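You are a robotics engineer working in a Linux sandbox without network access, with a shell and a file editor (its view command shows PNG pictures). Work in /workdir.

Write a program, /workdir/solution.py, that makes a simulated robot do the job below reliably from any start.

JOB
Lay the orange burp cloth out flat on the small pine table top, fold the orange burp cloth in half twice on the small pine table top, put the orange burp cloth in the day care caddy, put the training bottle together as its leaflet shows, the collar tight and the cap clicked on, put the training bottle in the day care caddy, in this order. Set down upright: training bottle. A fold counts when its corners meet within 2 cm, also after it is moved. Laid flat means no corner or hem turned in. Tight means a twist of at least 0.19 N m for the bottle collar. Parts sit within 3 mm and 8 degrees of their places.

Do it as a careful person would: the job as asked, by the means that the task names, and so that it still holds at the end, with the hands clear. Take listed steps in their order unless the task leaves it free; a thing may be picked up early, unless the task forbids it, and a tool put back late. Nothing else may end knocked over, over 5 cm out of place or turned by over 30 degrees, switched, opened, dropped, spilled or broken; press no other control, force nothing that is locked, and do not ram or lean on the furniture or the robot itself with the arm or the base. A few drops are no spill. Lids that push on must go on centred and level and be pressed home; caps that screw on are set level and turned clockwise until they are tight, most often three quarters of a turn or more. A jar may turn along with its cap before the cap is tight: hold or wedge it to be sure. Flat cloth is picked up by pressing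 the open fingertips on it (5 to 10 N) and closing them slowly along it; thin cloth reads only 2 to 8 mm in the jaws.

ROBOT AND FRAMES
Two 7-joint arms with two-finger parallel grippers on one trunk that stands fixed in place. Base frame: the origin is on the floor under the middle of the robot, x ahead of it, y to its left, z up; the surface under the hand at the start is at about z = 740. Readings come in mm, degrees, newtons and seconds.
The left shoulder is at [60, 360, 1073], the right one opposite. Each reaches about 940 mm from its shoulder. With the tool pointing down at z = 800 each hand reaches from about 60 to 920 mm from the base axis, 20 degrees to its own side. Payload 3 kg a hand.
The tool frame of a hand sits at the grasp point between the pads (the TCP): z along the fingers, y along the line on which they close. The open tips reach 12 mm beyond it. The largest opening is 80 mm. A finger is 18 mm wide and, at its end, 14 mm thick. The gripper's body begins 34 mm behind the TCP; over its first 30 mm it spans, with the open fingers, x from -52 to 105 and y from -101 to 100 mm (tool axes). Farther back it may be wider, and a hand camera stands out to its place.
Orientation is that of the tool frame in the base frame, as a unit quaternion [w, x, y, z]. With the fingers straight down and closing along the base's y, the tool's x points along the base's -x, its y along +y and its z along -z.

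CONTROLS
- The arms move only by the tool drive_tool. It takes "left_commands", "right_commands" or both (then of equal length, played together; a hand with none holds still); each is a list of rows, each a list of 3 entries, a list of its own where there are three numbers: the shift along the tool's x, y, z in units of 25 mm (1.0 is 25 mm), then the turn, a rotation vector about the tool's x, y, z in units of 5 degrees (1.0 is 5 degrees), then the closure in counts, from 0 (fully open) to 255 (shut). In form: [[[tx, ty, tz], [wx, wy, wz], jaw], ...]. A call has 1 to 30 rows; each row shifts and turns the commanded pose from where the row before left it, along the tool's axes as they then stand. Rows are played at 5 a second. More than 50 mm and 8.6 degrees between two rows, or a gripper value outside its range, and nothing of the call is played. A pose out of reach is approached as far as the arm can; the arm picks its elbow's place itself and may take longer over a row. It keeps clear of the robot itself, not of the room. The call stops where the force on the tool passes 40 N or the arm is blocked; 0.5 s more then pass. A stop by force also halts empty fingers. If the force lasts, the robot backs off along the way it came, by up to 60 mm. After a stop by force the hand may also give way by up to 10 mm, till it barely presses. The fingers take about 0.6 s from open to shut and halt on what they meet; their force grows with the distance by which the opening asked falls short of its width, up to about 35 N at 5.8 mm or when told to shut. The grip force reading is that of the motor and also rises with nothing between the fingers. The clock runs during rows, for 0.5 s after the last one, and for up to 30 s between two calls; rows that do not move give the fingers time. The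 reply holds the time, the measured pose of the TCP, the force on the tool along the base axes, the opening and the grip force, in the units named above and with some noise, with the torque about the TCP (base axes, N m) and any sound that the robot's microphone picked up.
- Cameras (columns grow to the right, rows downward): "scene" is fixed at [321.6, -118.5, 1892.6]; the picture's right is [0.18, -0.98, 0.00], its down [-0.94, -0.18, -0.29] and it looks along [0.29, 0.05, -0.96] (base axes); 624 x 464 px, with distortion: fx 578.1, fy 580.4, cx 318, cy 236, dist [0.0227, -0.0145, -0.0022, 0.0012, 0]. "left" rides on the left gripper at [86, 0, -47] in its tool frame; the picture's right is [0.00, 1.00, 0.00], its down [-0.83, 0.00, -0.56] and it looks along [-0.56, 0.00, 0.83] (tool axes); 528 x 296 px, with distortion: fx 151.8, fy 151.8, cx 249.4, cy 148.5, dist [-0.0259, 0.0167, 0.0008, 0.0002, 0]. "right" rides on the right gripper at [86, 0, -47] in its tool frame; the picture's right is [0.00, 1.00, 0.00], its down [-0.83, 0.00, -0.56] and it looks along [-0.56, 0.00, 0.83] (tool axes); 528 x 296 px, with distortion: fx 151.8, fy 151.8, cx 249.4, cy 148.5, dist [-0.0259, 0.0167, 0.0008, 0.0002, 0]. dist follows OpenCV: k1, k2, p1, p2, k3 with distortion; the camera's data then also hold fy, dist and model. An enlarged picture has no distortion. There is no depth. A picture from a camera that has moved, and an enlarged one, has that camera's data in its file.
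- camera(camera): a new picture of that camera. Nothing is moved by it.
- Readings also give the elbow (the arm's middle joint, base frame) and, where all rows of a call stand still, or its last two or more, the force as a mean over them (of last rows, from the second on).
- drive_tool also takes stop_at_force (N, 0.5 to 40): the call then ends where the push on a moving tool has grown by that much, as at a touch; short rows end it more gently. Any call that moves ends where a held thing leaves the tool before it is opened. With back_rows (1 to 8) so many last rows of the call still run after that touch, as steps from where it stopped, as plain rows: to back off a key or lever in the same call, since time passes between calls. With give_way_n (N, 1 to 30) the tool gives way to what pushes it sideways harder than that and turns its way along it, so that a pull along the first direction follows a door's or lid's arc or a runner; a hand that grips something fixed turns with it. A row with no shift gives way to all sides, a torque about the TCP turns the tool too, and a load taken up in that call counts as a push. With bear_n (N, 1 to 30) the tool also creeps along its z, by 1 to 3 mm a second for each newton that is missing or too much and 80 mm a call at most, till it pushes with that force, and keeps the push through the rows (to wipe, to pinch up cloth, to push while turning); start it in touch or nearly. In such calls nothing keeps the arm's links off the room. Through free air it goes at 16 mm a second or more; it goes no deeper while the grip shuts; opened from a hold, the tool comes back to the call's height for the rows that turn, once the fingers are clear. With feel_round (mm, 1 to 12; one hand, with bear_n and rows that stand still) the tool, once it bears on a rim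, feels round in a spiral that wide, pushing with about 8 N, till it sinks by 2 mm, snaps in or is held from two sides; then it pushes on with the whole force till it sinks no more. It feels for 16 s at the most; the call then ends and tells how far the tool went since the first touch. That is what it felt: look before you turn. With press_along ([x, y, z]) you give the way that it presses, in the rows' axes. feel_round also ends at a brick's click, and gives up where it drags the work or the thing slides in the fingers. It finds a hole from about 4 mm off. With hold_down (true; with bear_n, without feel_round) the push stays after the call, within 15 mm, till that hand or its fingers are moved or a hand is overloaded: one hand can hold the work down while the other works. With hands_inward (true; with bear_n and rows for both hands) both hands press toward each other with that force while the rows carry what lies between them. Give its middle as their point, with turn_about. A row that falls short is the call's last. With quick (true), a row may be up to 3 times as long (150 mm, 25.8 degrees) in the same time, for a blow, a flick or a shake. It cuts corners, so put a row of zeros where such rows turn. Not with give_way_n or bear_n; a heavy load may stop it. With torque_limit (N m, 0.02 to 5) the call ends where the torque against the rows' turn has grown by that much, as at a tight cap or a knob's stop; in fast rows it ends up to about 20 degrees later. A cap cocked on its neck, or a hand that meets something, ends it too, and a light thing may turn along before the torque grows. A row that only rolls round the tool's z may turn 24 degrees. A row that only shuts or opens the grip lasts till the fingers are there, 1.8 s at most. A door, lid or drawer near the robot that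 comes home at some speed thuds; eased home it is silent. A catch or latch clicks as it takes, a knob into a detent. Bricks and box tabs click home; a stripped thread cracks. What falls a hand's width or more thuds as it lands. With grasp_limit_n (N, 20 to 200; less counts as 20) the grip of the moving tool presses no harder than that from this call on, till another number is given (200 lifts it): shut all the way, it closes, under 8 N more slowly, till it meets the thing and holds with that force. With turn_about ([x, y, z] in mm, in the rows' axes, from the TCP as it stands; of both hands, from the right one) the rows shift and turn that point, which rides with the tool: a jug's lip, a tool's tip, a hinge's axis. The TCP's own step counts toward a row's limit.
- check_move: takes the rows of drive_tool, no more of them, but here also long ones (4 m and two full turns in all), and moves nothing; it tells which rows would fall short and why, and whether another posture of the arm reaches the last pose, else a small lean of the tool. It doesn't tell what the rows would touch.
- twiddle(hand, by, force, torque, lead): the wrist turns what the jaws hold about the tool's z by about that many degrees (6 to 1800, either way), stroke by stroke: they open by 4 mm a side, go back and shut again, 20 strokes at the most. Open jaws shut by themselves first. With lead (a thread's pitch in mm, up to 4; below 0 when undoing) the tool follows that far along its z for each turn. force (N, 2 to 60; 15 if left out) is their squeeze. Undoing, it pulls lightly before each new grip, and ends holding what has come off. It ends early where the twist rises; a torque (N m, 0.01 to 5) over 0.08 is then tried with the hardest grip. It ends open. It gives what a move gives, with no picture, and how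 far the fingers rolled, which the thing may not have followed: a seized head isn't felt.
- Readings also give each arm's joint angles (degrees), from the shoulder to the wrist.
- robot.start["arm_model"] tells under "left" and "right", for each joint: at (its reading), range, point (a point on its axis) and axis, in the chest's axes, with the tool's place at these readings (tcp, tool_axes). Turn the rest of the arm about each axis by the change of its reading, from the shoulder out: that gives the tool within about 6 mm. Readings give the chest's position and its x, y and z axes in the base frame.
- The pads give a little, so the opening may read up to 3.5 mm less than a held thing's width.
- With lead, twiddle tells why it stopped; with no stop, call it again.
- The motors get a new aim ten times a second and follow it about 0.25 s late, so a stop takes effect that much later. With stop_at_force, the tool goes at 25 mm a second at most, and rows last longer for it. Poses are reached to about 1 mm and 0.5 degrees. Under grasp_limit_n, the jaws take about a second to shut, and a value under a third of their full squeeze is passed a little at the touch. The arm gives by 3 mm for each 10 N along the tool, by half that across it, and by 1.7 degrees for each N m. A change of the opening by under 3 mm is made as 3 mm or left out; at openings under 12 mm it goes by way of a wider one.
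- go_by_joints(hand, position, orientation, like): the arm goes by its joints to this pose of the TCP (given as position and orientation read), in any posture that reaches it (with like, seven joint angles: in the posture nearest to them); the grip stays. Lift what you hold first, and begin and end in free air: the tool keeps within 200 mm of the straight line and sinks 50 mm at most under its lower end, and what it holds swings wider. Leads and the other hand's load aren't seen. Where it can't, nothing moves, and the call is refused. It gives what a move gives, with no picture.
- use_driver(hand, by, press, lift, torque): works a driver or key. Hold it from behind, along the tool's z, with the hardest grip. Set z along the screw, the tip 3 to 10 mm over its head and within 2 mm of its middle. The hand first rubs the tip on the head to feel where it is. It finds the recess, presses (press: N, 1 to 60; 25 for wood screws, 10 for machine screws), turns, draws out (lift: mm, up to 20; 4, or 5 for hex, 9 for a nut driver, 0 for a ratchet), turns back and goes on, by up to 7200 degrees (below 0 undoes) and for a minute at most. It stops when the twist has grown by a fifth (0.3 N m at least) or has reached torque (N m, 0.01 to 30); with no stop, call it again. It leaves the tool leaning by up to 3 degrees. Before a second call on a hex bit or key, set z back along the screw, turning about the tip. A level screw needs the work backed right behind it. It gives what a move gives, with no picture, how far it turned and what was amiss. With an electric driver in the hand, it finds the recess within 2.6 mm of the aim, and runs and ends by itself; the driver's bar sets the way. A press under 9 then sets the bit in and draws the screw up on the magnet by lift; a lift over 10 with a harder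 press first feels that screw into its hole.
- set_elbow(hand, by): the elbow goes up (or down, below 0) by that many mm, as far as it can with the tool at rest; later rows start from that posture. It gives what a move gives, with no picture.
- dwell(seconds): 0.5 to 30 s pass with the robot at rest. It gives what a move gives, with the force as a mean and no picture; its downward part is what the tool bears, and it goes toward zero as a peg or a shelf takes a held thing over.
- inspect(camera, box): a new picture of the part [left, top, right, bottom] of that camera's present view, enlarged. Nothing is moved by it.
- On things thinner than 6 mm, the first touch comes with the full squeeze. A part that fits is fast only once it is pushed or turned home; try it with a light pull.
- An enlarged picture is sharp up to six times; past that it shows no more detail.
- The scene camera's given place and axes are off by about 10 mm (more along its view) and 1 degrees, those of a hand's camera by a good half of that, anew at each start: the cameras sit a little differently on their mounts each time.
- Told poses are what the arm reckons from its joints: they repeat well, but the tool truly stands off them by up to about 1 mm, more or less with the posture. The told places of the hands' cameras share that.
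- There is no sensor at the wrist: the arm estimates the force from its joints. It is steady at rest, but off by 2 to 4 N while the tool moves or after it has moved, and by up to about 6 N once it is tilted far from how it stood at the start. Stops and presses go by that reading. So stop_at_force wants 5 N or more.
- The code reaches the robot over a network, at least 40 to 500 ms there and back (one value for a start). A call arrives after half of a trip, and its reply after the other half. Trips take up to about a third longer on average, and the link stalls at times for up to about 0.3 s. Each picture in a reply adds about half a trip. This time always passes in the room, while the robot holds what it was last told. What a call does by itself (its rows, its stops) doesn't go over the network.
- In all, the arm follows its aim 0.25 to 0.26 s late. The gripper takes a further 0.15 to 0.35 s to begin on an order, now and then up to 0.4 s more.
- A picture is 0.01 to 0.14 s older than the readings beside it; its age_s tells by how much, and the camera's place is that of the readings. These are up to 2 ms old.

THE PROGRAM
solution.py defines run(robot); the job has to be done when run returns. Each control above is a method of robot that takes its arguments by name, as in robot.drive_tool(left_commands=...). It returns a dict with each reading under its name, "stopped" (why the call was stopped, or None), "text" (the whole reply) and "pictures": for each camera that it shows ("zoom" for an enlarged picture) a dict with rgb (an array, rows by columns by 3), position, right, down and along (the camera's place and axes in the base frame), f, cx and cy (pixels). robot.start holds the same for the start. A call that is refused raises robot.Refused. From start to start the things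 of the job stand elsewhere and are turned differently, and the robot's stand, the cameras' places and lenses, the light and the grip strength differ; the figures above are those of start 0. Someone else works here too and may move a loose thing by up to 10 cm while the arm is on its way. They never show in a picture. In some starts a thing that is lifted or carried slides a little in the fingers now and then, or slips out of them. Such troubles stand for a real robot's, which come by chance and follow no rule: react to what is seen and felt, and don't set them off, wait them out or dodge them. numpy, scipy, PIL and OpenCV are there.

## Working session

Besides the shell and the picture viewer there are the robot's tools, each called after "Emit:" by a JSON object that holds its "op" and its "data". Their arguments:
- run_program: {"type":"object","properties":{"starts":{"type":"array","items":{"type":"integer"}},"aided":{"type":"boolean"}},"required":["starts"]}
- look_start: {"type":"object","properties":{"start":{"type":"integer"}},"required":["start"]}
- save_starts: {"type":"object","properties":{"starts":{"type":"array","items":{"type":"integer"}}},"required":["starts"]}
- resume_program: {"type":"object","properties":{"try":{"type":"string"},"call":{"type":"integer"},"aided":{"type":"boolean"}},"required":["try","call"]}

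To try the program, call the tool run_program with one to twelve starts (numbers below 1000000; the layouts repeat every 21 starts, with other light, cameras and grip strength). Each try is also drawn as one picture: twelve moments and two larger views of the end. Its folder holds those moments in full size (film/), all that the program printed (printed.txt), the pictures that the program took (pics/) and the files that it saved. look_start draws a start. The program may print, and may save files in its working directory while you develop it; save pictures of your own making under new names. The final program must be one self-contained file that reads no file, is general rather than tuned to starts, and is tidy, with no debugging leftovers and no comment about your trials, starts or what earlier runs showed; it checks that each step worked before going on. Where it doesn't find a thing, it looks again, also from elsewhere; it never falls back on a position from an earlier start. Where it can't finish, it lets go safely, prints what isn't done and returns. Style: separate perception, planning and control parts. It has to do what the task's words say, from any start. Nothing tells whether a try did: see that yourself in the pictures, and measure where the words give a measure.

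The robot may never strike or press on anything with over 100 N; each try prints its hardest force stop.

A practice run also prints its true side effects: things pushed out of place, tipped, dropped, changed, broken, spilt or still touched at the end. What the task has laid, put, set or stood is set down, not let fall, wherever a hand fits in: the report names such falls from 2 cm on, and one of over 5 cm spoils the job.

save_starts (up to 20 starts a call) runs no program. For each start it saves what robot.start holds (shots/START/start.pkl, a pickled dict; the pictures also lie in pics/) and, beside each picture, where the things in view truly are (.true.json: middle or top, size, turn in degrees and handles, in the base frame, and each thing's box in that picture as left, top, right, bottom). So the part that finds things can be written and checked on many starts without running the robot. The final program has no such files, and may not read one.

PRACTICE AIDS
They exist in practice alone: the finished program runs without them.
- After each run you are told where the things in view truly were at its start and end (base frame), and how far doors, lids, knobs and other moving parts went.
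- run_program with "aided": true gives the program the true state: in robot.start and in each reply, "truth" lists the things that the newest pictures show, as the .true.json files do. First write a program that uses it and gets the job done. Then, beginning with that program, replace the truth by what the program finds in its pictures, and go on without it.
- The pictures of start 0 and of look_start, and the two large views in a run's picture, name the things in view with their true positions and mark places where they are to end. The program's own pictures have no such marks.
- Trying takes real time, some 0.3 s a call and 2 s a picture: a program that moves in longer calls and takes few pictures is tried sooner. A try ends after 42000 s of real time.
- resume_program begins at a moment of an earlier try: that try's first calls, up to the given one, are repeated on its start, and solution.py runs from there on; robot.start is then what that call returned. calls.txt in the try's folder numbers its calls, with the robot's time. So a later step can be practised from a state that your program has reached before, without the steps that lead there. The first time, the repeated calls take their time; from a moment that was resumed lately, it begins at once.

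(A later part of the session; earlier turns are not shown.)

View /workdir/view/m0.jpg

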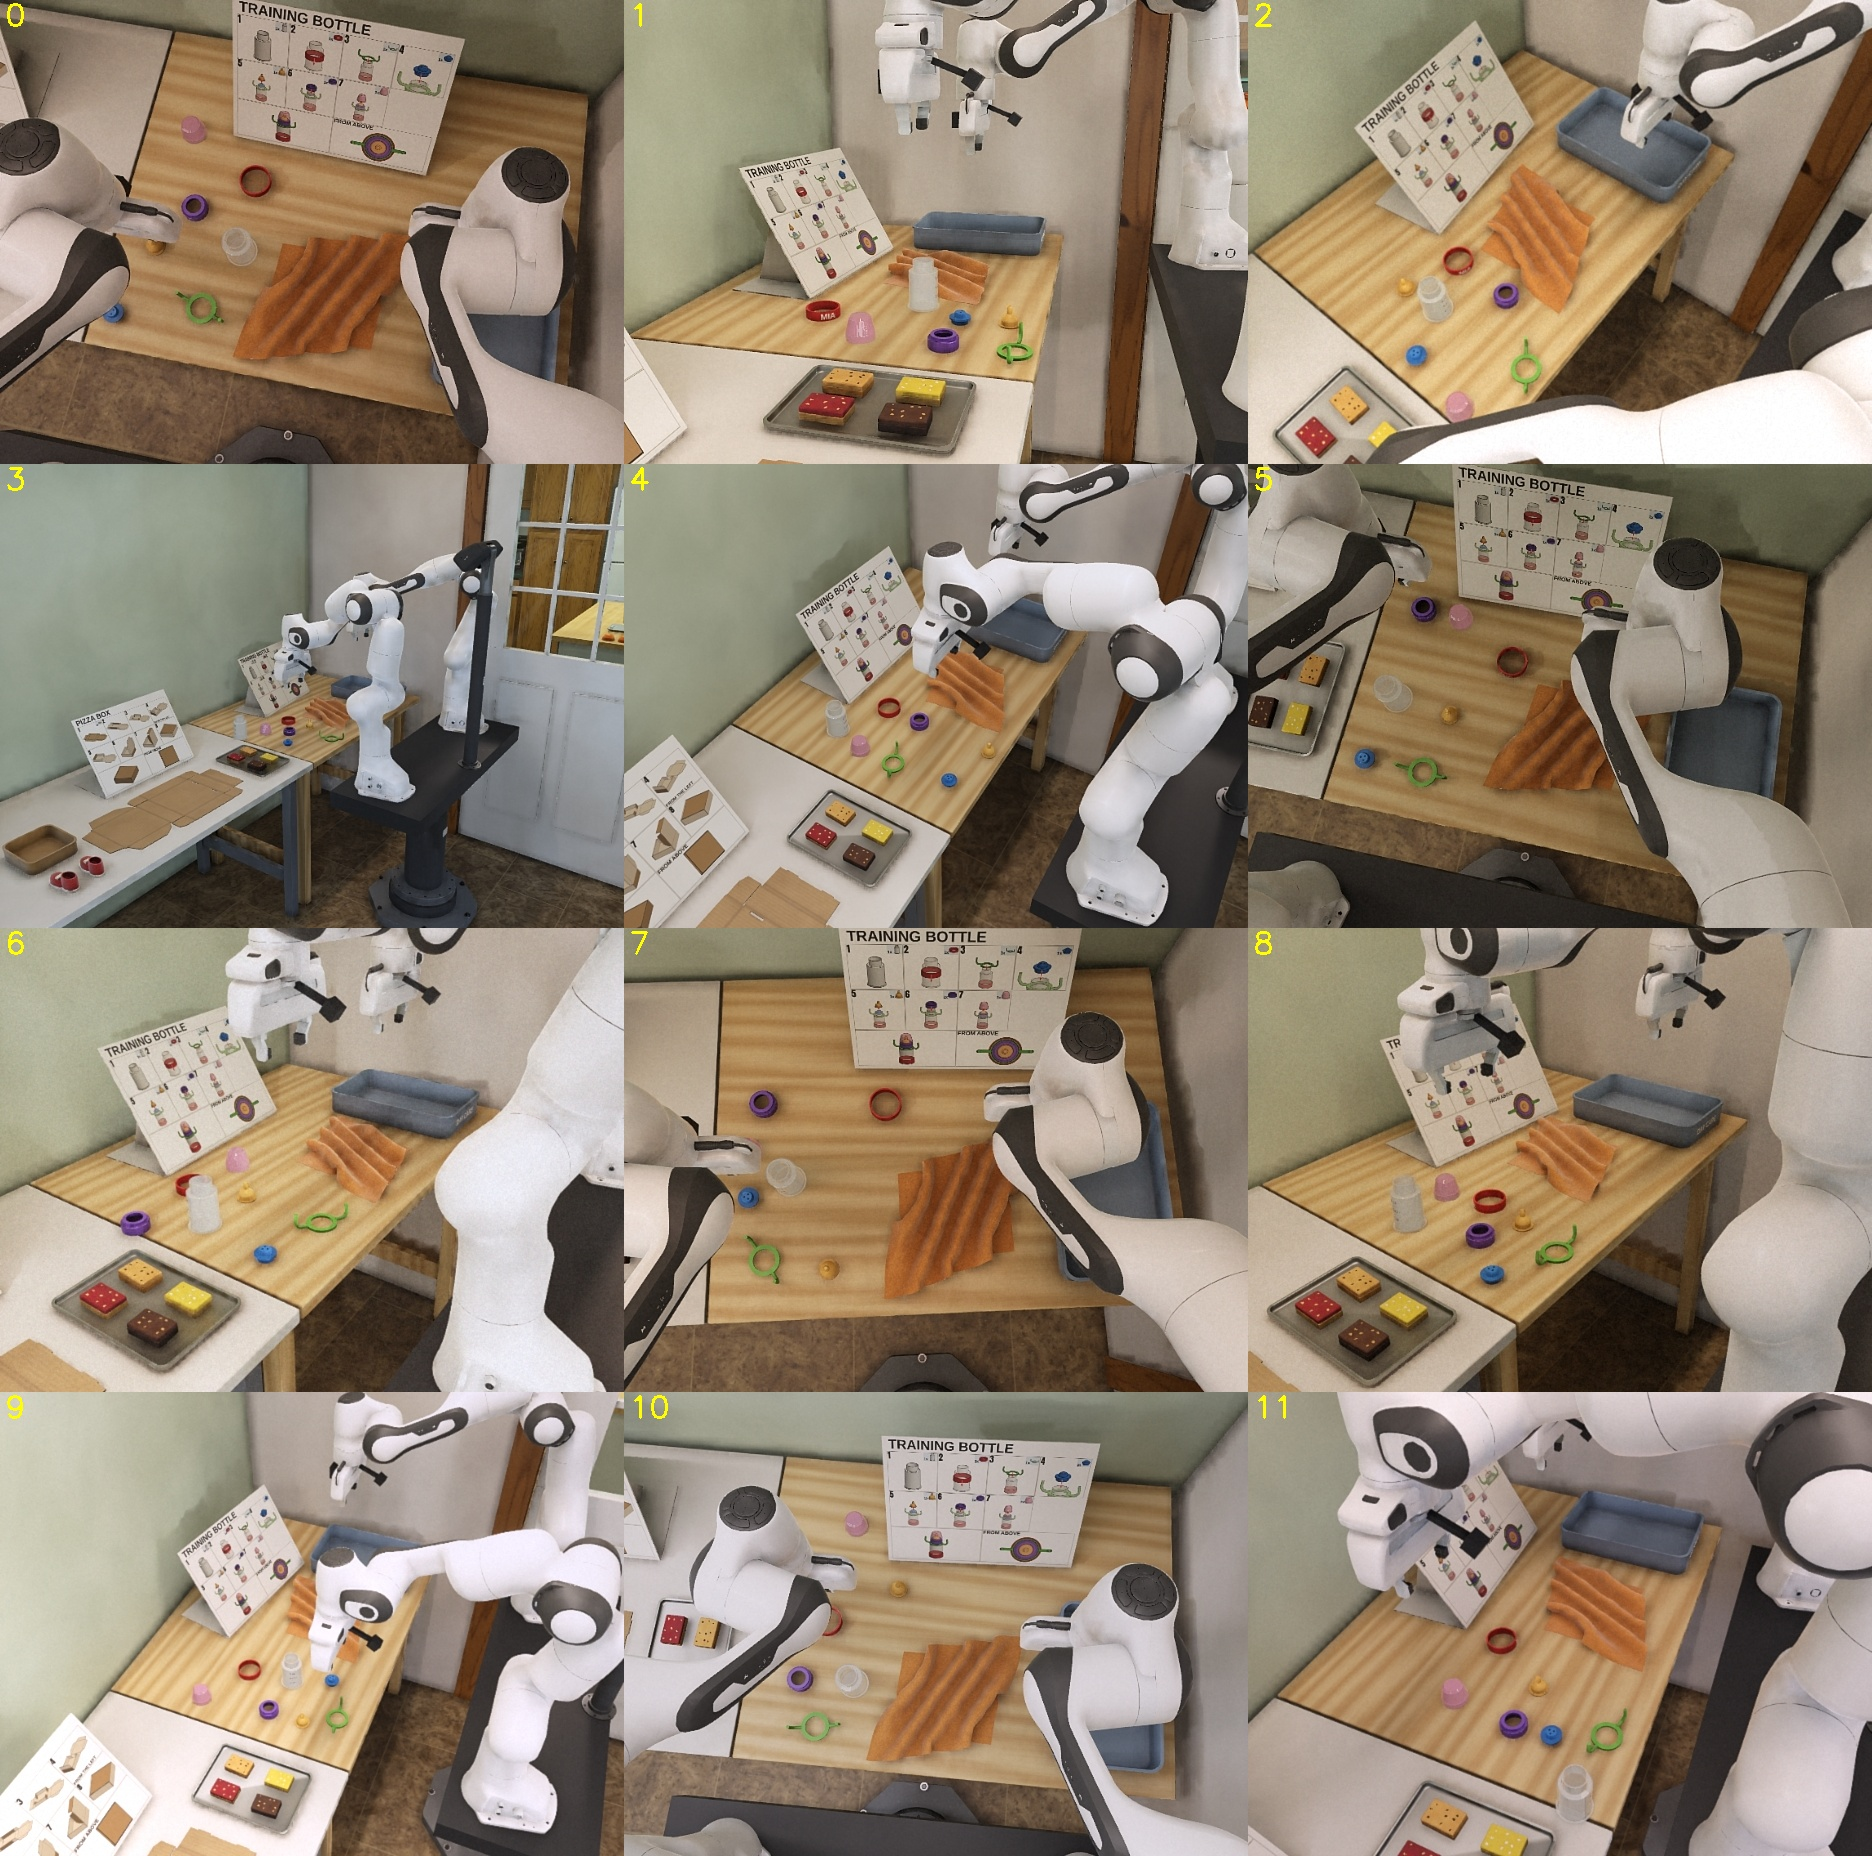

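View /workdir/view/m1.jpg

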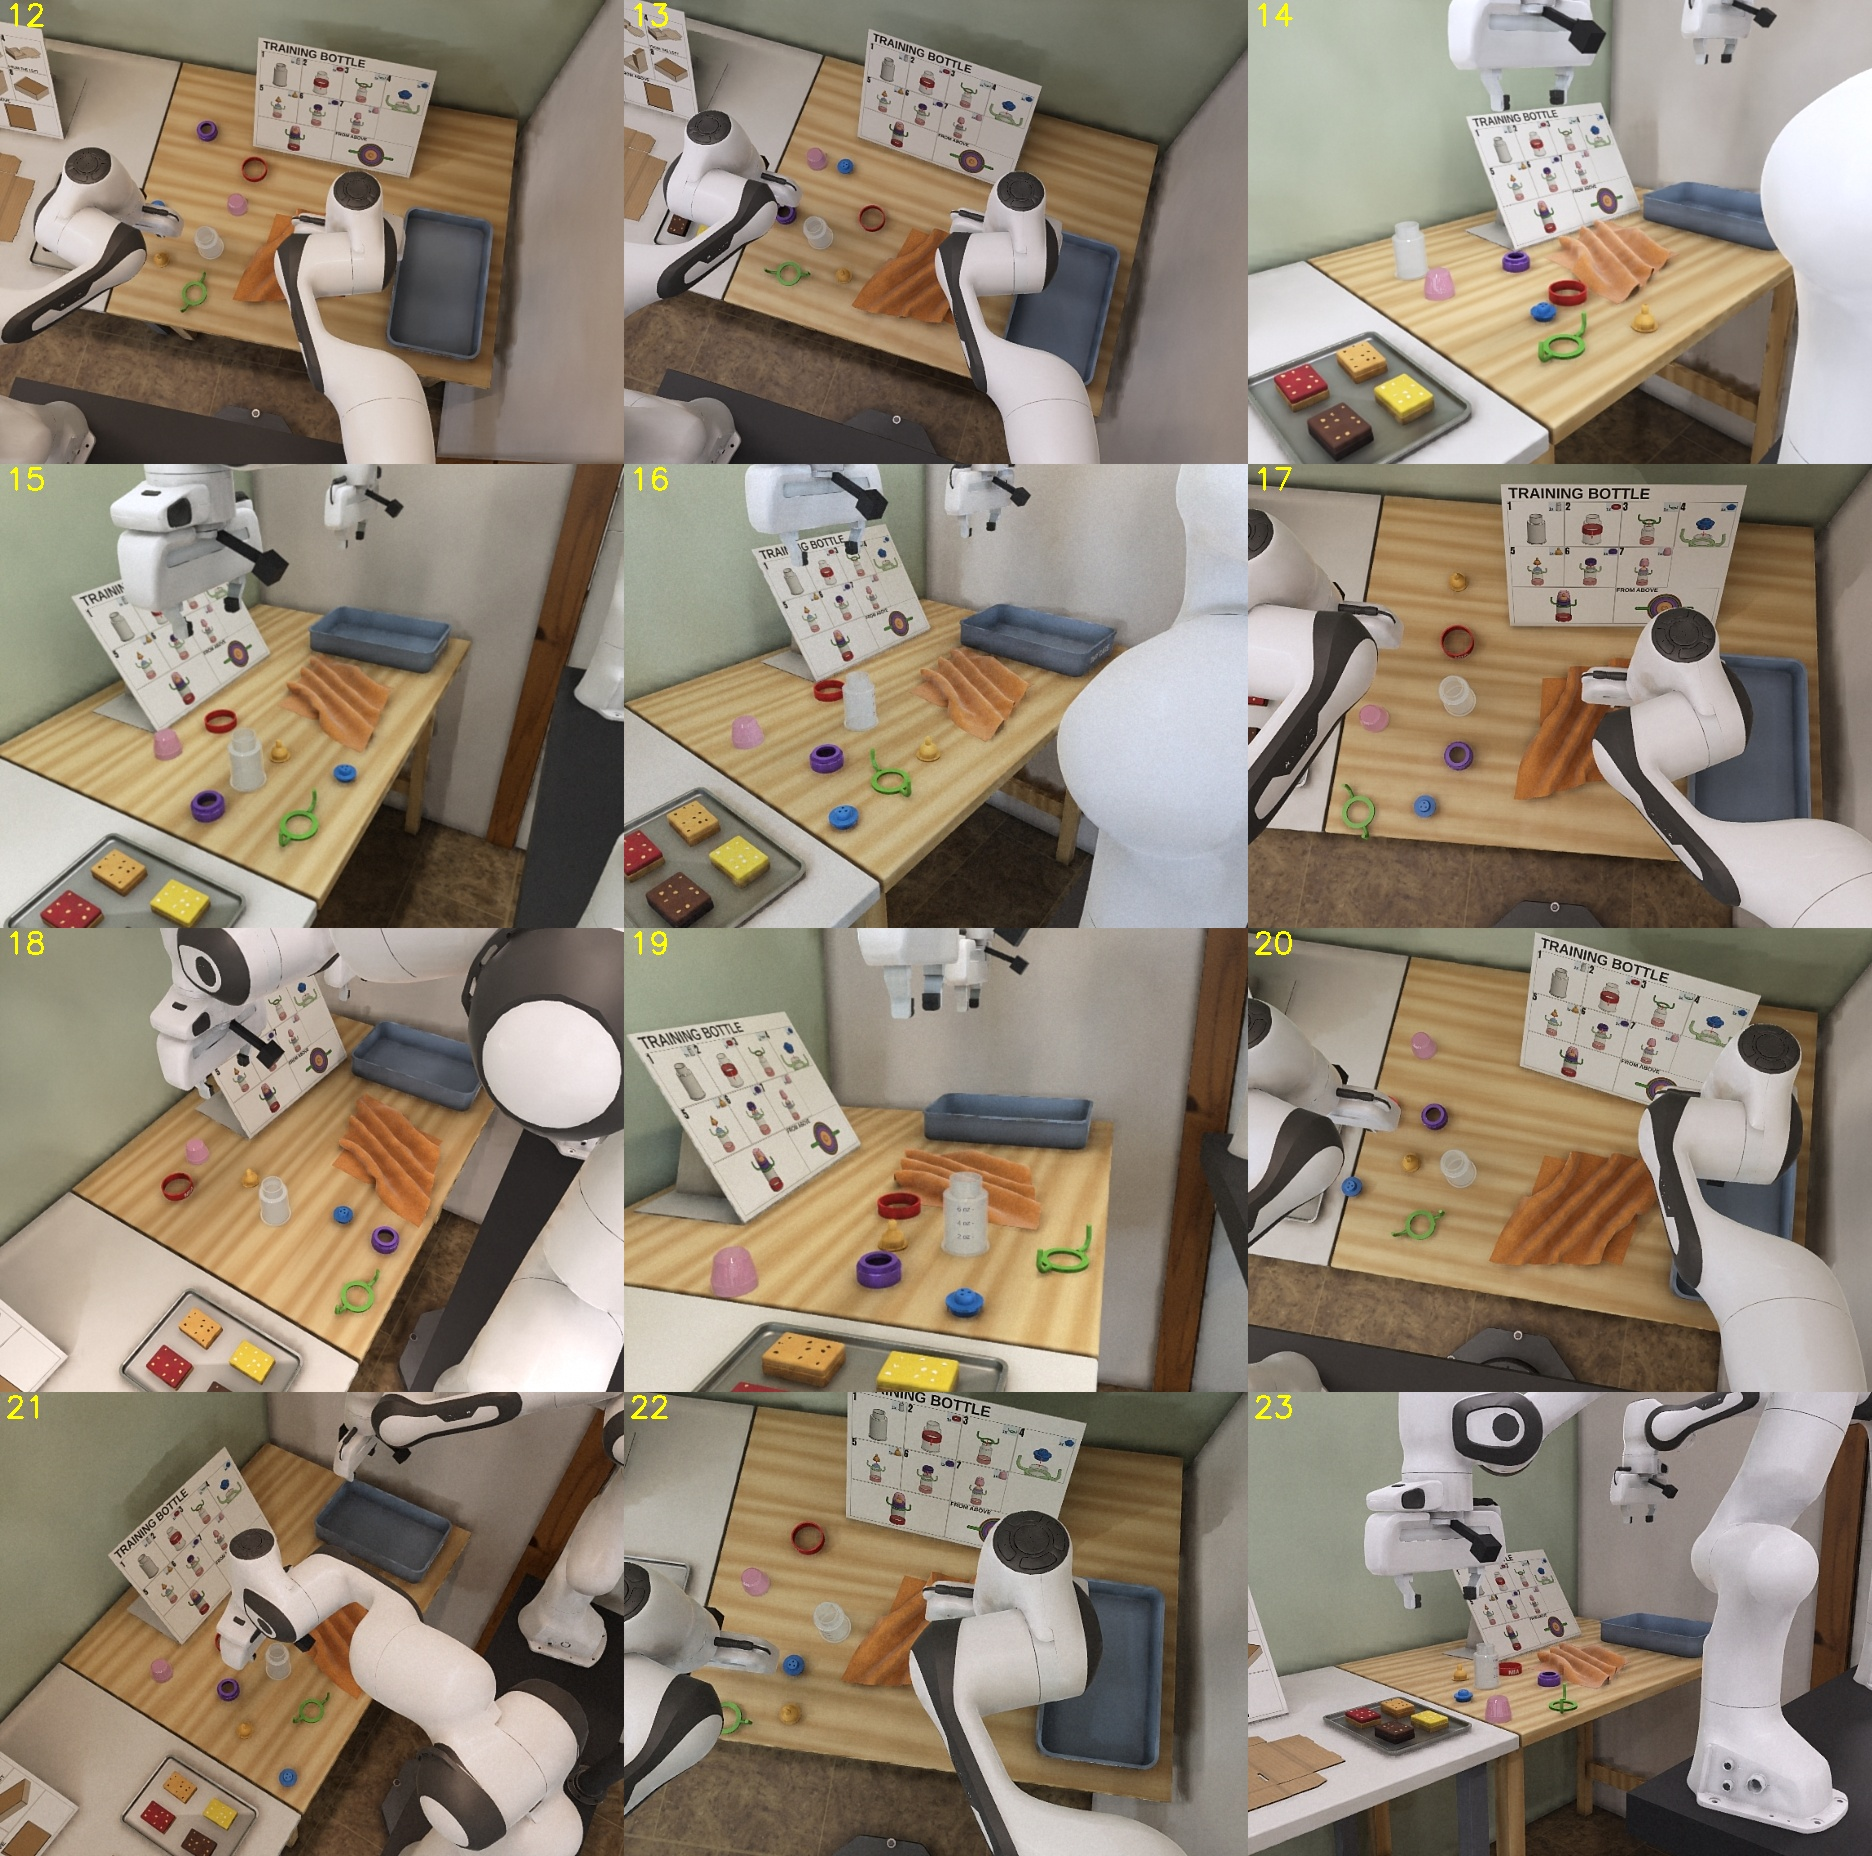

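```bash
cd /workdir; python3 - <<'E'
import json,pickle,numpy as np,cv2
for s in range(24):
    T={}
    for c in ['scene','left','right']:
        t=json.load(open(f'shots/{s}/pics/000_{c}.true.json'))
        for th in t['things']: T[th['name']]=th
    d=pickle.load(open(f'shots/{s}/start.pkl','rb'))
    tb=T['small pine table top']['top']
    cl=T['orange burp cloth']
    c=np.array(cl['own_corners'])
    e=c[3]-c[0]
    g=lambda n: [int(x) for x in T[n]['centre'][:2]] if n in T else None
    print(s,'tab',tb,'cloth',g('orange burp cloth'),int(np.degrees(np.arctan2(e[1],e[0]))),'cad',g('day care caddy'),T['day care caddy']['yaw'],'leaf',g('bottle leaflet'),T.get('bottle leaflet',{}).get('yaw'),'|',[g(n) for n in ['training bottle','name band','handle ring','air vent','bottle nipple','bottle collar','travel cap']])
    print('     L',d['left_position'],d['left_orientation'],'R',d['right_position'],d['right_orientation'], 'f',d['pictures']['left']['f'],d['pictures']['right']['f'],d['pictures']['left']['rgb'].shape, np.round(d['pictures']['left']['position']-np.array(d['left_position']),0), np.round(d['pictures']['left']['along'],2))
E
```

```text
0 tab [710.0, -82.0, 740.0] cloth [529, -68] 103 cad [570, -395] -90.0 leaf None None | [[588, 118], [740, 122], [458, 172], [418, 339], [567, 296], [659, 233], [829, 279]]
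     L [513.3, 231.3, 1077.0] [0.0, 0.0, 1.0, 0.0] R [593.5, -281.9, 1034.5] [-0.001, -0.001, 1.0, 0.0] f 151.8 151.8 (296, 528, 3) [-86.  -1.  47.] [ 0.56  0.   -0.83]
1 tab [760.0, -82.0, 740.0] cloth [664, -87] 93 cad [620, -395] -90.0 leaf [953, -76] -96.0 | [[644, 123], [821, 211], [440, 296], [556, 187], [464, 176], [561, 299], [712, 297]]
     L [605.0, 311.1, 1113.9] [0.0, 0.001, 1.0, 0.0] R [601.9, -186.5, 1026.1] [0.0, 0.0, 1.0, 0.0] f 151.8 151.8 (296, 528, 3) [-87.  -0.  47.] [ 0.56  0.   -0.83]
2 tab [810.0, -32.0, 740.0] cloth [690, 0] 109 cad [670, -345] -90.0 leaf None None | [[731, 284], [779, 174], [498, 272], [686, 387], [822, 292], [635, 176], [545, 410]]
     L [332.2, 679.5, 1038.0] [0.0, 0.0, 1.0, 0.0] R [533.7, -186.1, 1018.7] [-0.001, 0.0, 1.0, 0.0] f 151.8 151.8 (296, 528, 3) [-86.  -1.  47.] [ 0.56  0.   -0.83]
3 tab [710.0, -133.0, 740.0] cloth [606, -146] 108 cad [570, -445] -90.0 leaf None None | [[756, 320], [693, 62], [422, 105], [541, 259], [579, 53], [608, 163], [701, 217]]
     L [513.7, 247.0, 1020.3] [0.0, 0.0, 1.0, 0.0] R [476.7, -210.1, 1121.0] [0.0, 0.0, 1.0, 0.0] f 151.8 151.8 (296, 528, 3) [-85.  -2.  45.] [ 0.56 -0.   -0.83]
4 tab [760.0, -32.0, 740.0] cloth [623, -40] 113 cad [620, -345] -90.0 leaf None None | [[842, 304], [763, 166], [642, 328], [482, 307], [440, 165], [658, 170], [746, 332]]
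     L [526.6, 256.0, 1101.5] [0.0, -0.001, 1.0, 0.0] R [612.9, -252.2, 1085.5] [0.0, 0.0, 1.0, 0.0] f 151.8 151.8 (296, 528, 3) [-87.   1.  47.] [ 0.56 -0.   -0.83]
5 tab [610.0, -82.0, 740.0] cloth [485, -97] 99 cad [470, -395] -90.0 leaf [849, 17] -88.0 | [[489, 293], [617, 69], [346, 198], [348, 321], [476, 174], [698, 290], [695, 205]]
     L [611.2, 264.4, 1085.9] [-0.001, 0.0, 1.0, 0.0] R [550.7, -186.8, 1114.1] [0.0, -0.001, 1.0, 0.0] f 151.8 151.8 (296, 528, 3) [-84.  -1.  47.] [ 0.56  0.   -0.83]
6 tab [710.0, -83.0, 740.0] cloth [548, -111] 100 cad [570, -395] -90.0 leaf None None | [[638, 298], [759, 210], [455, 172], [477, 317], [637, 177], [742, 377], [741, 83]]
     L [473.9, 249.2, 1110.0] [0.001, 0.0, 1.0, 0.0] R [513.2, -178.9, 1040.6] [0.0, -0.001, 1.0, 0.0] f 151.8 151.8 (296, 528, 3) [-87.   1.  47.] [ 0.56  0.   -0.83]
7 tab [710.0, -82.0, 740.0] cloth [543, -96] 107 cad [570, -395] -90.0 leaf [941, -113] -92.0 | [[619, 233], [771, 39], [464, 280], [587, 312], [442, 156], [780, 288], [682, 316]]
     L [566.4, 282.5, 1080.5] [0.0, -0.001, 1.0, 0.0] R [647.9, -231.2, 1016.3] [0.0, -0.001, 1.0, 0.0] f 151.8 151.8 (296, 528, 3) [-86.  -1.  47.] [ 0.56  0.   -0.83]
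8 tab [810.0, -132.0, 740.0] cloth [720, -158] 106 cad [670, -445] -90.0 leaf None None | [[792, 252], [716, 109], [508, 159], [553, 281], [613, 128], [646, 211], [815, 132]]
     L [600.4, 258.6, 1085.5] [0.0, -0.001, 1.0, 0.0] R [508.7, -206.3, 1067.4] [-0.001, 0.001, 1.0, 0.0] f 151.8 151.8 (296, 528, 3) [-88.  -1.  46.] [ 0.56  0.   -0.83]
9 tab [760.0, -33.0, 740.0] cloth [661, -59] 104 cad [620, -345] -90.0 leaf [953, -88] -101.0 | [[651, 219], [780, 233], [484, 297], [543, 183], [569, 342], [667, 343], [862, 368]]
     L [481.8, 329.5, 1041.2] [0.0, 0.0, 1.0, 0.0] R [642.5, -199.3, 1111.9] [0.0, 0.0, 1.0, 0.0] f 151.8 151.8 (296, 528, 3) [-86.   1.  47.] [ 0.56 -0.   -0.83]
10 tab [610.0, -83.0, 740.0] cloth [418, -59] 102 cad [470, -395] -90.0 leaf None None | [[430, 146], [563, 223], [331, 217], [554, 313], [655, 73], [428, 264], [800, 190]]
     L [551.1, 205.1, 1035.3] [0.0, 0.0, 1.0, 0.0] R [463.0, -262.8, 1098.7] [0.0, 0.0, 1.0, 0.0] f 151.8 151.8 (296, 528, 3) [-86.  -2.  47.] [ 0.56  0.   -0.83]
11 tab [610.0, -82.0, 740.0] cloth [462, -102] 105 cad [470, -395] -90.0 leaf [813, -128] -88.0 | [[324, 375], [615, 84], [320, 225], [414, 267], [486, 169], [490, 271], [630, 255]]
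     L [582.0, 304.8, 1119.5] [0.0, 0.0, 1.0, 0.0] R [640.4, -255.5, 1020.2] [0.0, -0.001, 1.0, 0.0] f 151.8 151.8 (296, 528, 3) [-85.  -2.  47.] [ 0.56  0.   -0.83]
12 tab [710.0, -133.0, 740.0] cloth [585, -121] 101 cad [570, -445] -90.0 leaf None None | [[559, 125], [786, 64], [436, 135], [631, 282], [504, 237], [869, 212], [679, 85]]
     L [477.5, 199.4, 1069.8] [0.001, 0.0, 1.0, 0.001] R [500.8, -215.2, 1107.4] [-0.003, -0.001, 1.0, -0.001] f 151.8 151.8 (296, 528, 3) [-88.   0.  47.] [ 0.56  0.   -0.83]
13 tab [710.0, -33.0, 740.0] cloth [556, -44] 95 cad [570, -345] -90.0 leaf None None | [[569, 264], [652, 155], [458, 305], [766, 267], [493, 175], [600, 368], [763, 344]]
     L [540.3, 324.7, 1054.9] [0.0, 0.0, 1.0, 0.0] R [561.9, -175.0, 1098.6] [0.0, 0.0, 1.0, 0.0] f 151.8 151.8 (296, 528, 3) [-87.   2.  47.] [ 0.56 -0.   -0.83]
14 tab [710.0, -83.0, 740.0] cloth [629, -56] 100 cad [570, -395] -90.0 leaf None None | [[846, 275], [564, 142], [457, 260], [543, 219], [411, 132], [728, 118], [735, 285]]
     L [494.6, 274.8, 1081.3] [0.0, 0.0, 1.0, 0.0] R [550.8, -257.8, 1118.7] [0.0, 0.0, 1.0, 0.0] f 151.8 151.8 (296, 528, 3) [-88.   0.  46.] [ 0.56 -0.   -0.83]
15 tab [760.0, -82.0, 740.0] cloth [606, -102] 96 cad [620, -395] -90.0 leaf None None | [[621, 231], [774, 111], [487, 285], [473, 146], [608, 148], [636, 323], [807, 231]]
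     L [579.3, 321.9, 1085.3] [0.0, -0.003, 1.0, -0.002] R [640.9, -237.6, 1059.0] [0.0, 0.0, 1.0, 0.0] f 151.8 151.8 (296, 528, 3) [-84.   0.  47.] [ 0.56  0.   -0.83]
16 tab [710.0, -82.0, 740.0] cloth [563, -112] 99 cad [570, -395] -90.0 leaf [947, -118] -87.0 | [[642, 142], [778, 101], [475, 240], [464, 346], [476, 145], [590, 269], [753, 310]]
     L [586.5, 228.3, 1076.4] [0.0, -0.001, 1.0, 0.0] R [641.0, -226.7, 1045.8] [0.0, 0.0, 1.0, 0.0] f 151.8 151.8 (296, 528, 3) [-86.   1.  47.] [ 0.56 -0.   -0.83]
17 tab [710.0, -33.0, 740.0] cloth [599, -58] 107 cad [570, -345] -90.0 leaf [899, -71] -85.0 | [[622, 214], [742, 233], [391, 377], [411, 252], [876, 249], [511, 201], [571, 375]]
     L [594.8, 323.3, 1112.3] [0.0, 0.0, 1.0, 0.0] R [568.3, -121.3, 1019.5] [0.0, 0.0, 1.0, 0.0] f 151.8 151.8 (296, 528, 3) [-87.  -1.  47.] [ 0.56 -0.   -0.83]
18 tab [610.0, -82.0, 740.0] cloth [413, -72] 100 cad [470, -395] -90.0 leaf [794, -157] -96.0 | [[541, 211], [765, 264], [308, 289], [415, 147], [642, 163], [315, 158], [793, 166]]
     L [595.2, 223.8, 1089.0] [0.0, -0.001, 1.0, 0.0] R [572.4, -169.9, 1069.5] [0.0, 0.0, 1.0, 0.0] f 151.8 151.8 (296, 528, 3) [-86.  -2.  47.] [ 0.56  0.   -0.83]
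19 tab [710.0, -82.0, 740.0] cloth [588, -46] 100 cad [570, -395] -90.0 leaf None None | [[528, 190], [654, 95], [398, 199], [493, 342], [623, 209], [608, 298], [765, 359]]
     L [548.8, 311.3, 1061.5] [0.0, -0.001, 1.0, 0.0] R [627.9, -242.2, 1024.1] [0.0, -0.001, 1.0, 0.0] f 151.8 151.8 (296, 528, 3) [-88.   0.  47.] [ 0.56 -0.   -0.83]
20 tab [660.0, -132.0, 740.0] cloth [495, -149] 97 cad [520, -445] -90.0 leaf [848, -186] -99.0 | [[530, 114], [636, 302], [411, 173], [464, 328], [535, 223], [640, 193], [796, 252]]
     L [495.1, 218.8, 1119.6] [0.0, 0.0, 1.0, 0.0] R [591.1, -332.0, 1050.9] [-0.001, 0.0, 1.0, 0.0] f 151.8 151.8 (296, 528, 3) [-87.  -1.  47.] [ 0.56 -0.   -0.83]
21 tab [710.0, -82.0, 740.0] cloth [529, -68] 103 cad [570, -395] -90.0 leaf None None | [[588, 118], [740, 122], [458, 172], [418, 339], [567, 296], [659, 233], [829, 279]]
     L [544.4, 208.4, 1072.7] [-0.001, -0.001, 1.0, 0.0] R [596.6, -263.8, 1113.5] [0.0, 0.0, 1.0, 0.0] f 151.8 151.8 (296, 528, 3) [-84.   0.  47.] [ 0.56 -0.   -0.83]
22 tab [760.0, -82.0, 740.0] cloth [664, -87] 93 cad [620, -395] -90.0 leaf None None | [[644, 123], [821, 211], [440, 296], [556, 187], [464, 176], [561, 299], [712, 297]]
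     L [490.0, 210.3, 1068.6] [0.0, 0.0, 1.0, 0.0] R [576.4, -179.0, 1118.4] [0.001, 0.0, 1.0, 0.0] f 151.8 151.8 (296, 528, 3) [-84.   0.  47.] [ 0.56 -0.   -0.83]
23 tab [810.0, -33.0, 740.0] cloth [690, 0] 109 cad [670, -345] -90.0 leaf None None | [[731, 284], [779, 173], [498, 272], [686, 386], [822, 291], [635, 175], [545, 410]]
     L [332.3, 679.1, 1037.9] [0.0, 0.0, 1.0, 0.0] R [627.4, -152.7, 1112.8] [0.001, -0.002, 1.0, 0.0] f 151.8 151.8 (296, 528, 3) [-85.   2.  47.] [ 0.56  0.   -0.83]
```

```bash
cd /workdir; cat > solution.py <<'E'
import numpy as np, cv2
def run(robot):
    import os,sys
    print(os.getcwd(), sys.version, [m for m in dir(robot) if not m.startswith('_')])
    print(robot.start.get('truth'))
    for i,box in enumerate([[230,0,470,180],[235,15,335,90],[320,25,420,100],[370,45,470,120],[230,60,330,135],[320,75,420,170],[170,160,280,270],[95,230,230,335],[170,100,230,160]]):
        r=robot.inspect(camera='scene',box=box)
        p=r['pictures']['zoom']
        print({k:(v.shape if k=='rgb' else v) for k,v in p.items()})
        print(r['text'])
    r=robot.inspect(camera='left',box=[180,20,340,200])
    p=r['pictures']['zoom']
    print({k:(v.shape if k=='rgb' else v) for k,v in p.items()})
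    r=robot.drive_tool(left_commands=[[[0,0,0.1],[0,0,0],0]])
    print(r)
E
```

```text
(no output)
```

Emit:
{"op": "run_program", "data": {"starts": [0], "aided": true}}

```text
start 0: the program ran to its end; ended at 5 s after 11 calls; force stops 0; side effects: none; picture: runs/003_start0/film.png
truly, at the start (base frame, mm): orange burp cloth middle [529.0, -68.0, 751.0], its own corners [[441.0, -174.0, 741.0], [679.0, -225.0, 745.0], [620.0, 39.0, 741.0], [379.0, 89.0, 742.0]], 60% lying open; small pine table top top [710.0, -82.0, 740.0], turned 90.0 degrees; day caddy top [570.0, -395.0, 744.0], turned -90.0 degrees; training bottle middle [588.0, 118.0, 789.0], turned 34.0 degrees; name band middle [740.0, 122.0, 749.0], turned 53.0 degrees; handle ring middle [458.0, 172.0, 757.0], turned 69.0 degrees; air vent middle [418.0, 339.0, 751.0], turned -42.0 degrees; bottle nipple middle [567.0, 296.0, 758.0], turned 58.0 degrees; bottle collar middle [659.0, 233.0, 752.0], turned 110.0 degrees; travel cap middle [829.0, 279.0, 761.0], turned -152.0 degrees; day care caddy middle [570.0, -395.0, 770.0], turned -90.0 degrees; lemon bar middle [500.0, 483.0, 754.0], turned -89.0 degrees; chocolate chip blondie middle [610.0, 483.0, 754.0], turned -93.0 degrees; small baking sheet middle [555.0, 520.0, 746.0], turned -90.0 degrees
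truly, at the end (base frame, mm): orange burp cloth middle [529.0, -68.0, 751.0], its own corners [[441.0, -174.0, 741.0], [679.0, -225.0, 745.0], [620.0, 39.0, 741.0], [379.0, 89.0, 742.0]], 60% lying open; small pine table top top [710.0, -82.0, 740.0], turned 90.0 degrees; day caddy top [570.0, -395.0, 744.0], turned -90.0 degrees; training bottle middle [588.0, 118.0, 789.0], turned 34.0 degrees; name band middle [740.0, 122.0, 749.0], turned 53.0 degrees; handle ring middle [458.0, 172.0, 757.0], turned 69.0 degrees; air vent middle [418.0, 339.0, 751.0], turned -42.0 degrees; bottle nipple middle [567.0, 296.0, 758.0], turned 58.0 degrees; bottle collar middle [659.0, 233.0, 752.0], turned 110.0 degrees; travel cap middle [829.0, 279.0, 761.0], turned -152.0 degrees; day care caddy middle [570.0, -395.0, 770.0], turned -90.0 degrees; lemon bar middle [500.0, 483.0, 754.0], turned -89.0 degrees; chocolate chip blondie middle [610.0, 483.0, 754.0], turned -93.0 degrees; small baking sheet middle [555.0, 520.0, 746.0], turned -90.0 degrees
ght_force': [0.4, 0.2, -0.1], 'right_ft_torque': [-0.02, 0.04, -0.01], 'right_width': 80.0, 'right_grasp_force': 0.1, 'right_joint angles': [5.7, 0.8, 2.6, 123.2, 0.0, 56.1, 8.2], 'right_elbow': [145.9, -348.0, 1388.0], "left joints allow a turn about the tool's z of": [230.0, -110.0], 'chest position': [0.0, -0.0, 1073.0], 'chest axes': [[1.0, 0.0, 0.0], [0.0, 1.0, 0.0], [0.0, 0.0, 1.0]], 'truth': [{'name': 'orange burp cloth', 'centre': [529.0, -68.0, 751.0], 'corners': [[379.0, 89.0, 742.0], [441.0, -174.0, 741.0], [679.0, -225.0, 745.0], [620.0, 39.0, 741.0]], 'top_z': 777.0, 'own_corners': [[441.0, -174.0, 741.0], [679.0, -225.0, 745.0], [620.0, 39.0, 741.0], [379.0, 89.0, 742.0]], 'lies_open': 0.6}, {'name': 'small pine table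 top', 'top': [710.0, -82.0, 740.0], 'size': [925.0, 710.0], 'yaw': 90.0}, {'name': 'day caddy', 'top': [570.0, -395.0, 744.0], 'size': [202.0, 332.0], 'yaw': -90.0}, {'name': 'training bottle', 'centre': [588.0, 118.0, 789.0], 'size': [64.0, 64.0, 98.0], 'yaw': 34.0, 'tilt': 0, 'foot_top_z': [740.0, 838.0]}, {'name': 'name band', 'centre': [740.0, 122.0, 749.0], 'size': [65.0, 65.0, 18.0], 'yaw': 53.0, 'tilt': 0, 'foot_top_z': [740.0, 758.0]}, {'name': 'handle ring', 'centre': [458.0, 172.0, 757.0], 'size': [115.0, 60.0, 34.0], 'yaw': 69.0, 'tilt': 0, 'foot_top_z': [740.0, 774.0]}, {'name': 'air vent', 'centre': [418.0, 339.0, 751.0], 'size': [41.0, 41.0, 22.0], 'yaw': -42.0, 'tilt': 0, 'foot_top_z': [740.0, 762.0]}, {'name': 'bottle nipple', 'centre': [567.0, 296.0, 758.0], 'size': [41.0, 41.0, 37.0], 'yaw': 58.0, 'tilt': 0, 'foot_top_z': [740.0, 777.0]}, {'name': 'bottle collar', 'centre': [659.0, 233.0, 752.0], 'size': [54.0, 54.0, 24.0], 'yaw': 110.0, 'tilt': 0, 'foot_top_z': [740.0, 764.0]}, {'name': 'travel cap', 'centre': [829.0, 279.0, 761.0], 'size': [53.0, 53.0, 43.0], 'yaw': -152.0, 'tilt': 0, 'foot_top_z': [740.0, 783.0]}, {'name': 'day care caddy', 'centre': [570.0, -395.0, 770.0], 'size': [210.0, 340.0, 60.0], 'yaw': -90.0, 'tilt': 0, 'foot_top_z': [740.0, 800.0]}, {'name': 'lemon bar', 'centre': [500.0, 483.0, 754.0], 'size': [42.0, 64.0, 20.0], 'yaw': -89.0, 'tilt': 0, 'foot_top_z': [744.0, 764.0]}, {'name': 'chocolate chip blondie', 'centre': [610.0, 483.0, 754.0], 'size': [42.0, 64.0, 20.0], 'yaw': -93.0, 'tilt': 0, 'foot_top_z': [744.0, 764.0]}, {'name': 'small baking sheet', 'centre': [555.0, 520.0, 746.0], 'size': [170.0, 250.0, 12.0], 'yaw': -90.0, 'tilt': 0, 'foot_top_z': [740.0, 752.0]}], 'pictures': {}}
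```

```bash
cd /workdir; ls -R runs/003_start0 | head -60; cut -c1-900 runs/003_start0/printed.txt | head -30; cat runs/003_start0/calls.txt; tail -n 1 runs/003_start0/printed.txt | cut -c1-2500
```

```text
runs/003_start0:
calls.txt
film
film.png
pics
printed.txt
solution.py

runs/003_start0/film:
00_0s.png
01_0s.png
02_0s.png
03_0s.png
04_0s.png
05_0s.png
06_5s.png
07_5s.png
08_5s.png
09_5s.png
10_5s.png
11_5s.png

runs/003_start0/pics:
000_left.json
000_left.png
000_right.json
000_right.png
000_scene.json
000_scene.png
001_zoom.json
001_zoom.png
002_zoom.json
002_zoom.png
003_zoom.json
003_zoom.png
004_zoom.json
004_zoom.png
005_zoom.json
005_zoom.png
006_zoom.json
006_zoom.png
007_zoom.json
007_zoom.png
008_zoom.json
008_zoom.png
009_zoom.json
009_zoom.png
010_zoom.json
010_zoom.png
/workdir/runs/003_start0 3.13.15 (main, Aug  5 2026, 12:25:43) [GCC 15.3.0] ['Refused', 'start']
[{'name': 'orange burp cloth', 'centre': [529.0, -68.0, 751.0], 'corners': [[379.0, 89.0, 742.0], [441.0, -174.0, 741.0], [679.0, -225.0, 745.0], [620.0, 39.0, 741.0]], 'top_z': 777.0, 'own_corners': [[441.0, -174.0, 741.0], [679.0, -225.0, 745.0], [620.0, 39.0, 741.0], [379.0, 89.0, 742.0]], 'lies_open': 0.6}, {'name': 'small pine table top', 'top': [710.0, -82.0, 740.0], 'size': [925.0, 710.0], 'yaw': 90.0}, {'name': 'day caddy', 'top': [570.0, -395.0, 744.0], 'size': [202.0, 332.0], 'yaw': -90.0}, {'name': 'training bottle', 'centre': [588.0, 118.0, 789.0], 'size': [64.0, 64.0, 98.0], 'yaw': 34.0, 'tilt': 0, 'foot_top_z': [740.0, 838.0]}, {'name': 'name band', 'centre': [740.0, 122.0, 749.0], 'size': [65.0, 65.0, 18.0], 'yaw': 53.0, 'tilt': 0, 'foot_top_z': [740.0, 758.0]}, {'name': 'handle ring', 'centre': [458.0, 172.0, 757.0], 'size': [115.0, 60.0, 34.0], 'yaw': 69.0, 'tilt': 0, 'f
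{'position': array([ 321.6, -118.5, 1892.6]), 'right': array([ 0.1833, -0.9831,  0.    ]), 'down': array([-0.9393, -0.1751, -0.295 ]), 'along': array([ 0.29  ,  0.0541, -0.9555]), 'f': 1488.2, 'cx': 230.2, 'cy': 601.3, 'age_s': 0.054, 'rgb': (458, 624, 3)}
2.57 times; it has an f, cx and cy of its own
{'position': array([ 321.6, -118.5, 1892.6]), 'right': array([ 0.1833, -0.9831,  0.    ]), 'down': array([-0.9393, -0.1751, -0.295 ]), 'along': array([ 0.29  ,  0.0541, -0.9555]), 'f': 3581.6, 'cx': 516.2, 'cy': 1356.1, 'age_s': 0.045, 'rgb': (458, 624, 3)}
6.20 times; it has an f, cx and cy of its own
{'position': array([ 321.6, -118.5, 1892.6]), 'right': array([ 0.1833, -0.9831,  0.    ]), 'down': array([-0.9393, -0.1751, -0.295 ]), 'along': array([ 0.29  ,  0.0541, -0.9555]), 'f': 3573.8, 'cx': -7.8, 'cy': 1292.3, 'age_s': 0.035, 'rgb': (458, 624, 3)}
6.18 times; it has an f, cx and cy of its own
{'position': array([ 321.6, -118.5, 1892.6]), 'right': array([ 0.1833, -0.9831,  0.    ]), 'down': array([-0.9393, -0.1751, -0.295 ]), 'along': array([ 0.29  ,  0.0541, -0.9555]), 'f': 3566.0, 'cx': -314.3, 'cy': 1167.6, 'age_s': 0.082, 'rgb': (458, 624, 3)}
6.17 times; it has an f, cx and cy of its own
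{'position': array([ 321.6, -118.5, 1892.6]), 'right': array([ 0.1833, -0.9831,  0.    ]), 'down': array([-0.9393, -0.1751, -0.295 ]), 'along': array([ 0.29  ,  0.0541, -0.9555]), 'f': 3569.9, 'cx': 546.4, 'cy': 1078.0, 'age_s': 0.072, 'rgb': (458, 624, 3)}
6.18 times; it has an f, cx and cy of its own
{'position': array([ 321.6, -118.5, 1892.6]), 'right': array([ 0.1833, -0.9831,  0.    ]), 'down': array([-0.9393, -0.1751, -0.295 ]), 'along': array([ 0.29  ,  0.0541, -0.9555]), 'f': 2812.1, 'cx': 59.5, 'cy': 777.2, 'age_s': 0.063, 'rgb': (458, 624, 3)}
4.86 times; it has an f, cx and cy of its own
{'position': array([ 321.6, -118.5, 1892.6]), 'right': array([ 0.1833, -0.9831,  0.    ]), 'down': array([-0.9393, -0.1751, -0.295 ]), 'along': array([ 0.29  ,  0.0541, -0.9555]), 'f': 2419.7, 'cx': 700.9, 'cy': 316.4, 'age_s': 0.043, 'rgb': (458, 624, 3)}
4.19 times; it has an f, cx and cy of its own
{'position': array([ 321.6, -118.5, 1892.6]), 'right': array([ 0.1833, -0.9831,  0.    ]), 'down': array([-0.9393, -0.1751, -0.295 ]), 'along': array([ 0.29  ,  0.0541, -0.9555]), 'f': 2534.4, 'cx': 993.0, 'cy': 25.9, 'age_s': 0.1, 'rgb': (458, 624, 3)}
4.38 times; it has an f, cx and cy of its own
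{'position': array([ 321.6, -118.5, 1892.6]), 'right': array([ 0.1833, -0.9831,  0.    ]), 'down': array([-0.9393, -0.1751, -0.295 ]), 'along': array([ 0.29  ,  0.0541, -0.9555]), 'f': 4446.5, 'cx': 1218.1, 'cy': 1038.7, 'age_s': 0.081, 'rgb': (458, 624, 3)}
7.69 times; it has an f, cx and cy of its own
{'position': array([ 426.8,  230. , 1123.7]), 'right': array([-1.5e-03,  1.0e+00, -3.0e-04]), 'down': array([0.8272, 0.0014, 0.5619]), 'along': array([ 5.619e-01,  6.000e-04, -8.272e-01]), 'f': 247.2, 'cx': 246.6, 'cy': 211.6, 'age_s': 0.039, 'rgb': (296, 528, 3)}
{'stopped': None, 'text': "time: 4.7\nleft_position: [513.3, 231.3, 1074.5]\nleft_orientation: [0.0, 0.0, 1.0, 0.0]\nleft_force: [-0.9, 0.0, -0.6]\nleft_ft_torque: [-0.02, -0.01, 0.03]\nleft_width: 80.0\nleft_grasp_force: 0.0\nleft_joint angles: [9.0, -13.2, 6.5, 132.7, 1.7, 60.5, 14.6]\nleft_elbow: [66.0, 349.8, 1398.8]\nright_position: [593.4, -282.1, 1034.5]\nright_orientation: [-0.001, -0.001, 1.0, 0.0]\nright_force: [0.4, 0.2, -0.1]\nright_ft_torque: [-0.02, 0.04, -0.01]\nright_width: 80.0\nright_grasp_force: 0.1\nright_joint angles: [5.7, 0.8, 2.6, 123.2, 0.0, 56.1, 8.2]\nright_elbow: [145.9, -348.0, 1388.0]\nleft joints allow a turn about the tool's z of: [230.0, -110.0]\nchest position: [0.0, -0.0, 1073.0]\nchest axes: [[1.0, 0.0, 0.0], [0.0, 1.0, 0.0], [0.0, 0.0, 1.0]]", 'time': 4.7, 'left_position': [513.3, 231.3, 1074.5], 'left_orientation': [0.0, 0.0, 1.0, 0.0], 'left_force':
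1 0.1 s inspect
2 0.5 s inspect
3 0.9 s inspect
4 1.3 s inspect
5 1.7 s inspect
6 2.1 s inspect
7 2.5 s inspect
8 2.9 s inspect
9 3.2 s inspect
10 3.6 s inspect
11 4.7 s drive_tool
{'stopped': None, 'text': "time: 4.7\nleft_position: [513.3, 231.3, 1074.5]\nleft_orientation: [0.0, 0.0, 1.0, 0.0]\nleft_force: [-0.9, 0.0, -0.6]\nleft_ft_torque: [-0.02, -0.01, 0.03]\nleft_width: 80.0\nleft_grasp_force: 0.0\nleft_joint angles: [9.0, -13.2, 6.5, 132.7, 1.7, 60.5, 14.6]\nleft_elbow: [66.0, 349.8, 1398.8]\nright_position: [593.4, -282.1, 1034.5]\nright_orientation: [-0.001, -0.001, 1.0, 0.0]\nright_force: [0.4, 0.2, -0.1]\nright_ft_torque: [-0.02, 0.04, -0.01]\nright_width: 80.0\nright_grasp_force: 0.1\nright_joint angles: [5.7, 0.8, 2.6, 123.2, 0.0, 56.1, 8.2]\nright_elbow: [145.9, -348.0, 1388.0]\nleft joints allow a turn about the tool's z of: [230.0, -110.0]\nchest position: [0.0, -0.0, 1073.0]\nchest axes: [[1.0, 0.0, 0.0], [0.0, 1.0, 0.0], [0.0, 0.0, 1.0]]", 'time': 4.7, 'left_position': [513.3, 231.3, 1074.5], 'left_orientation': [0.0, 0.0, 1.0, 0.0], 'left_force': [-0.9, 0.0, -0.6], 'left_ft_torque': [-0.02, -0.01, 0.03], 'left_width': 80.0, 'left_grasp_force': 0.0, 'left_joint angles': [9.0, -13.2, 6.5, 132.7, 1.7, 60.5, 14.6], 'left_elbow': [66.0, 349.8, 1398.8], 'right_position': [593.4, -282.1, 1034.5], 'right_orientation': [-0.001, -0.001, 1.0, 0.0], 'right_force': [0.4, 0.2, -0.1], 'right_ft_torque': [-0.02, 0.04, -0.01], 'right_width': 80.0, 'right_grasp_force': 0.1, 'right_joint angles': [5.7, 0.8, 2.6, 123.2, 0.0, 56.1, 8.2], 'right_elbow': [145.9, -348.0, 1388.0], "left joints allow a turn about the tool's z of": [230.0, -110.0], 'chest position': [0.0, -0.0, 1073.0], 'chest axes': [[1.0, 0.0, 0.0], [0.0, 1.0, 0.0], [0.0, 0.0, 1.0]], 'truth': [{'name': 'orange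 burp cloth', 'centre': [529.0, -68.0, 751.0], 'corners': [[379.0, 89.0, 742.0], [441.0, -174.0, 741.0], [679.0, -225.0, 745.0], [620.0, 39.0, 741.0]], 'top_z': 777.0, 'own_corners': [[441.0, -174.0, 741.0], [679.0, -225.0, 745.0], [620.0, 39.0, 741.0], [379.0, 89.0, 742.0]], 'lies_open': 0.6}, {'name': 'small pine table top', 'top': [710.0, -82.0, 740.0], 'size': [925.0, 710.0], 'yaw': 90.0}, {'name': 'day caddy', 'top': [570.0, -395.0, 744.0], 'size': [202.0, 332.0], 'yaw': -90.0}, {'name': 'training bottle', 'centre': [588.0, 118.0, 789.0], 'size': [64.0, 64.0, 98.0], 'yaw': 34.0, 'tilt': 0, 'foot_top_z': [740.0, 838.0]}, {'name': 'name band', 'centre': [740.0, 122.0, 749.0], 'size': [65.0, 65.0, 18.0], 'yaw': 53.0, 'tilt': 0, 'foot_top_z': [740.0, 758.0]}, {'name': 'handle ring', 'centre': [458.0, 172.0, 757.0], 'size': [115.0, 60.0, 34.0], 'yaw': 69.0, 'tilt': 0,
```

```bash
cd /workdir; cat > dev/mont.py <<'E'
import sys,cv2,numpy as np,os
def mont(files,out,cols,scale=1.0):
    ims=[]
    for f in files:
        im=cv2.imread(f)
        if scale!=1: im=cv2.resize(im,None,fx=scale,fy=scale,interpolation=cv2.INTER_AREA if scale<1 else cv2.INTER_CUBIC)
        cv2.putText(im,os.path.basename(f)[:-4][-18:],(3,14),0,0.45,(0,255,255),1); ims.append(im)
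    h=max(i.shape[0] for i in ims); w=max(i.shape[1] for i in ims)
    rows=(len(ims)+cols-1)//cols
    M=np.zeros((rows*h,cols*w,3),np.uint8)
    for k,i in enumerate(ims): M[k//cols*h:k//cols*h+i.shape[0],k%cols*w:k%cols*w+i.shape[1]]=i
    cv2.imwrite(out,M,[cv2.IMWRITE_JPEG_QUALITY,92])
if __name__=='__main__':
    mont(sys.argv[4:],sys.argv[1],int(sys.argv[2]),float(sys.argv[3]))
E
python3 dev/mont.py view/a.jpg 3 1 runs/003_start0/pics/00[1-9]_zoom.png
```

```text
(no output)
```

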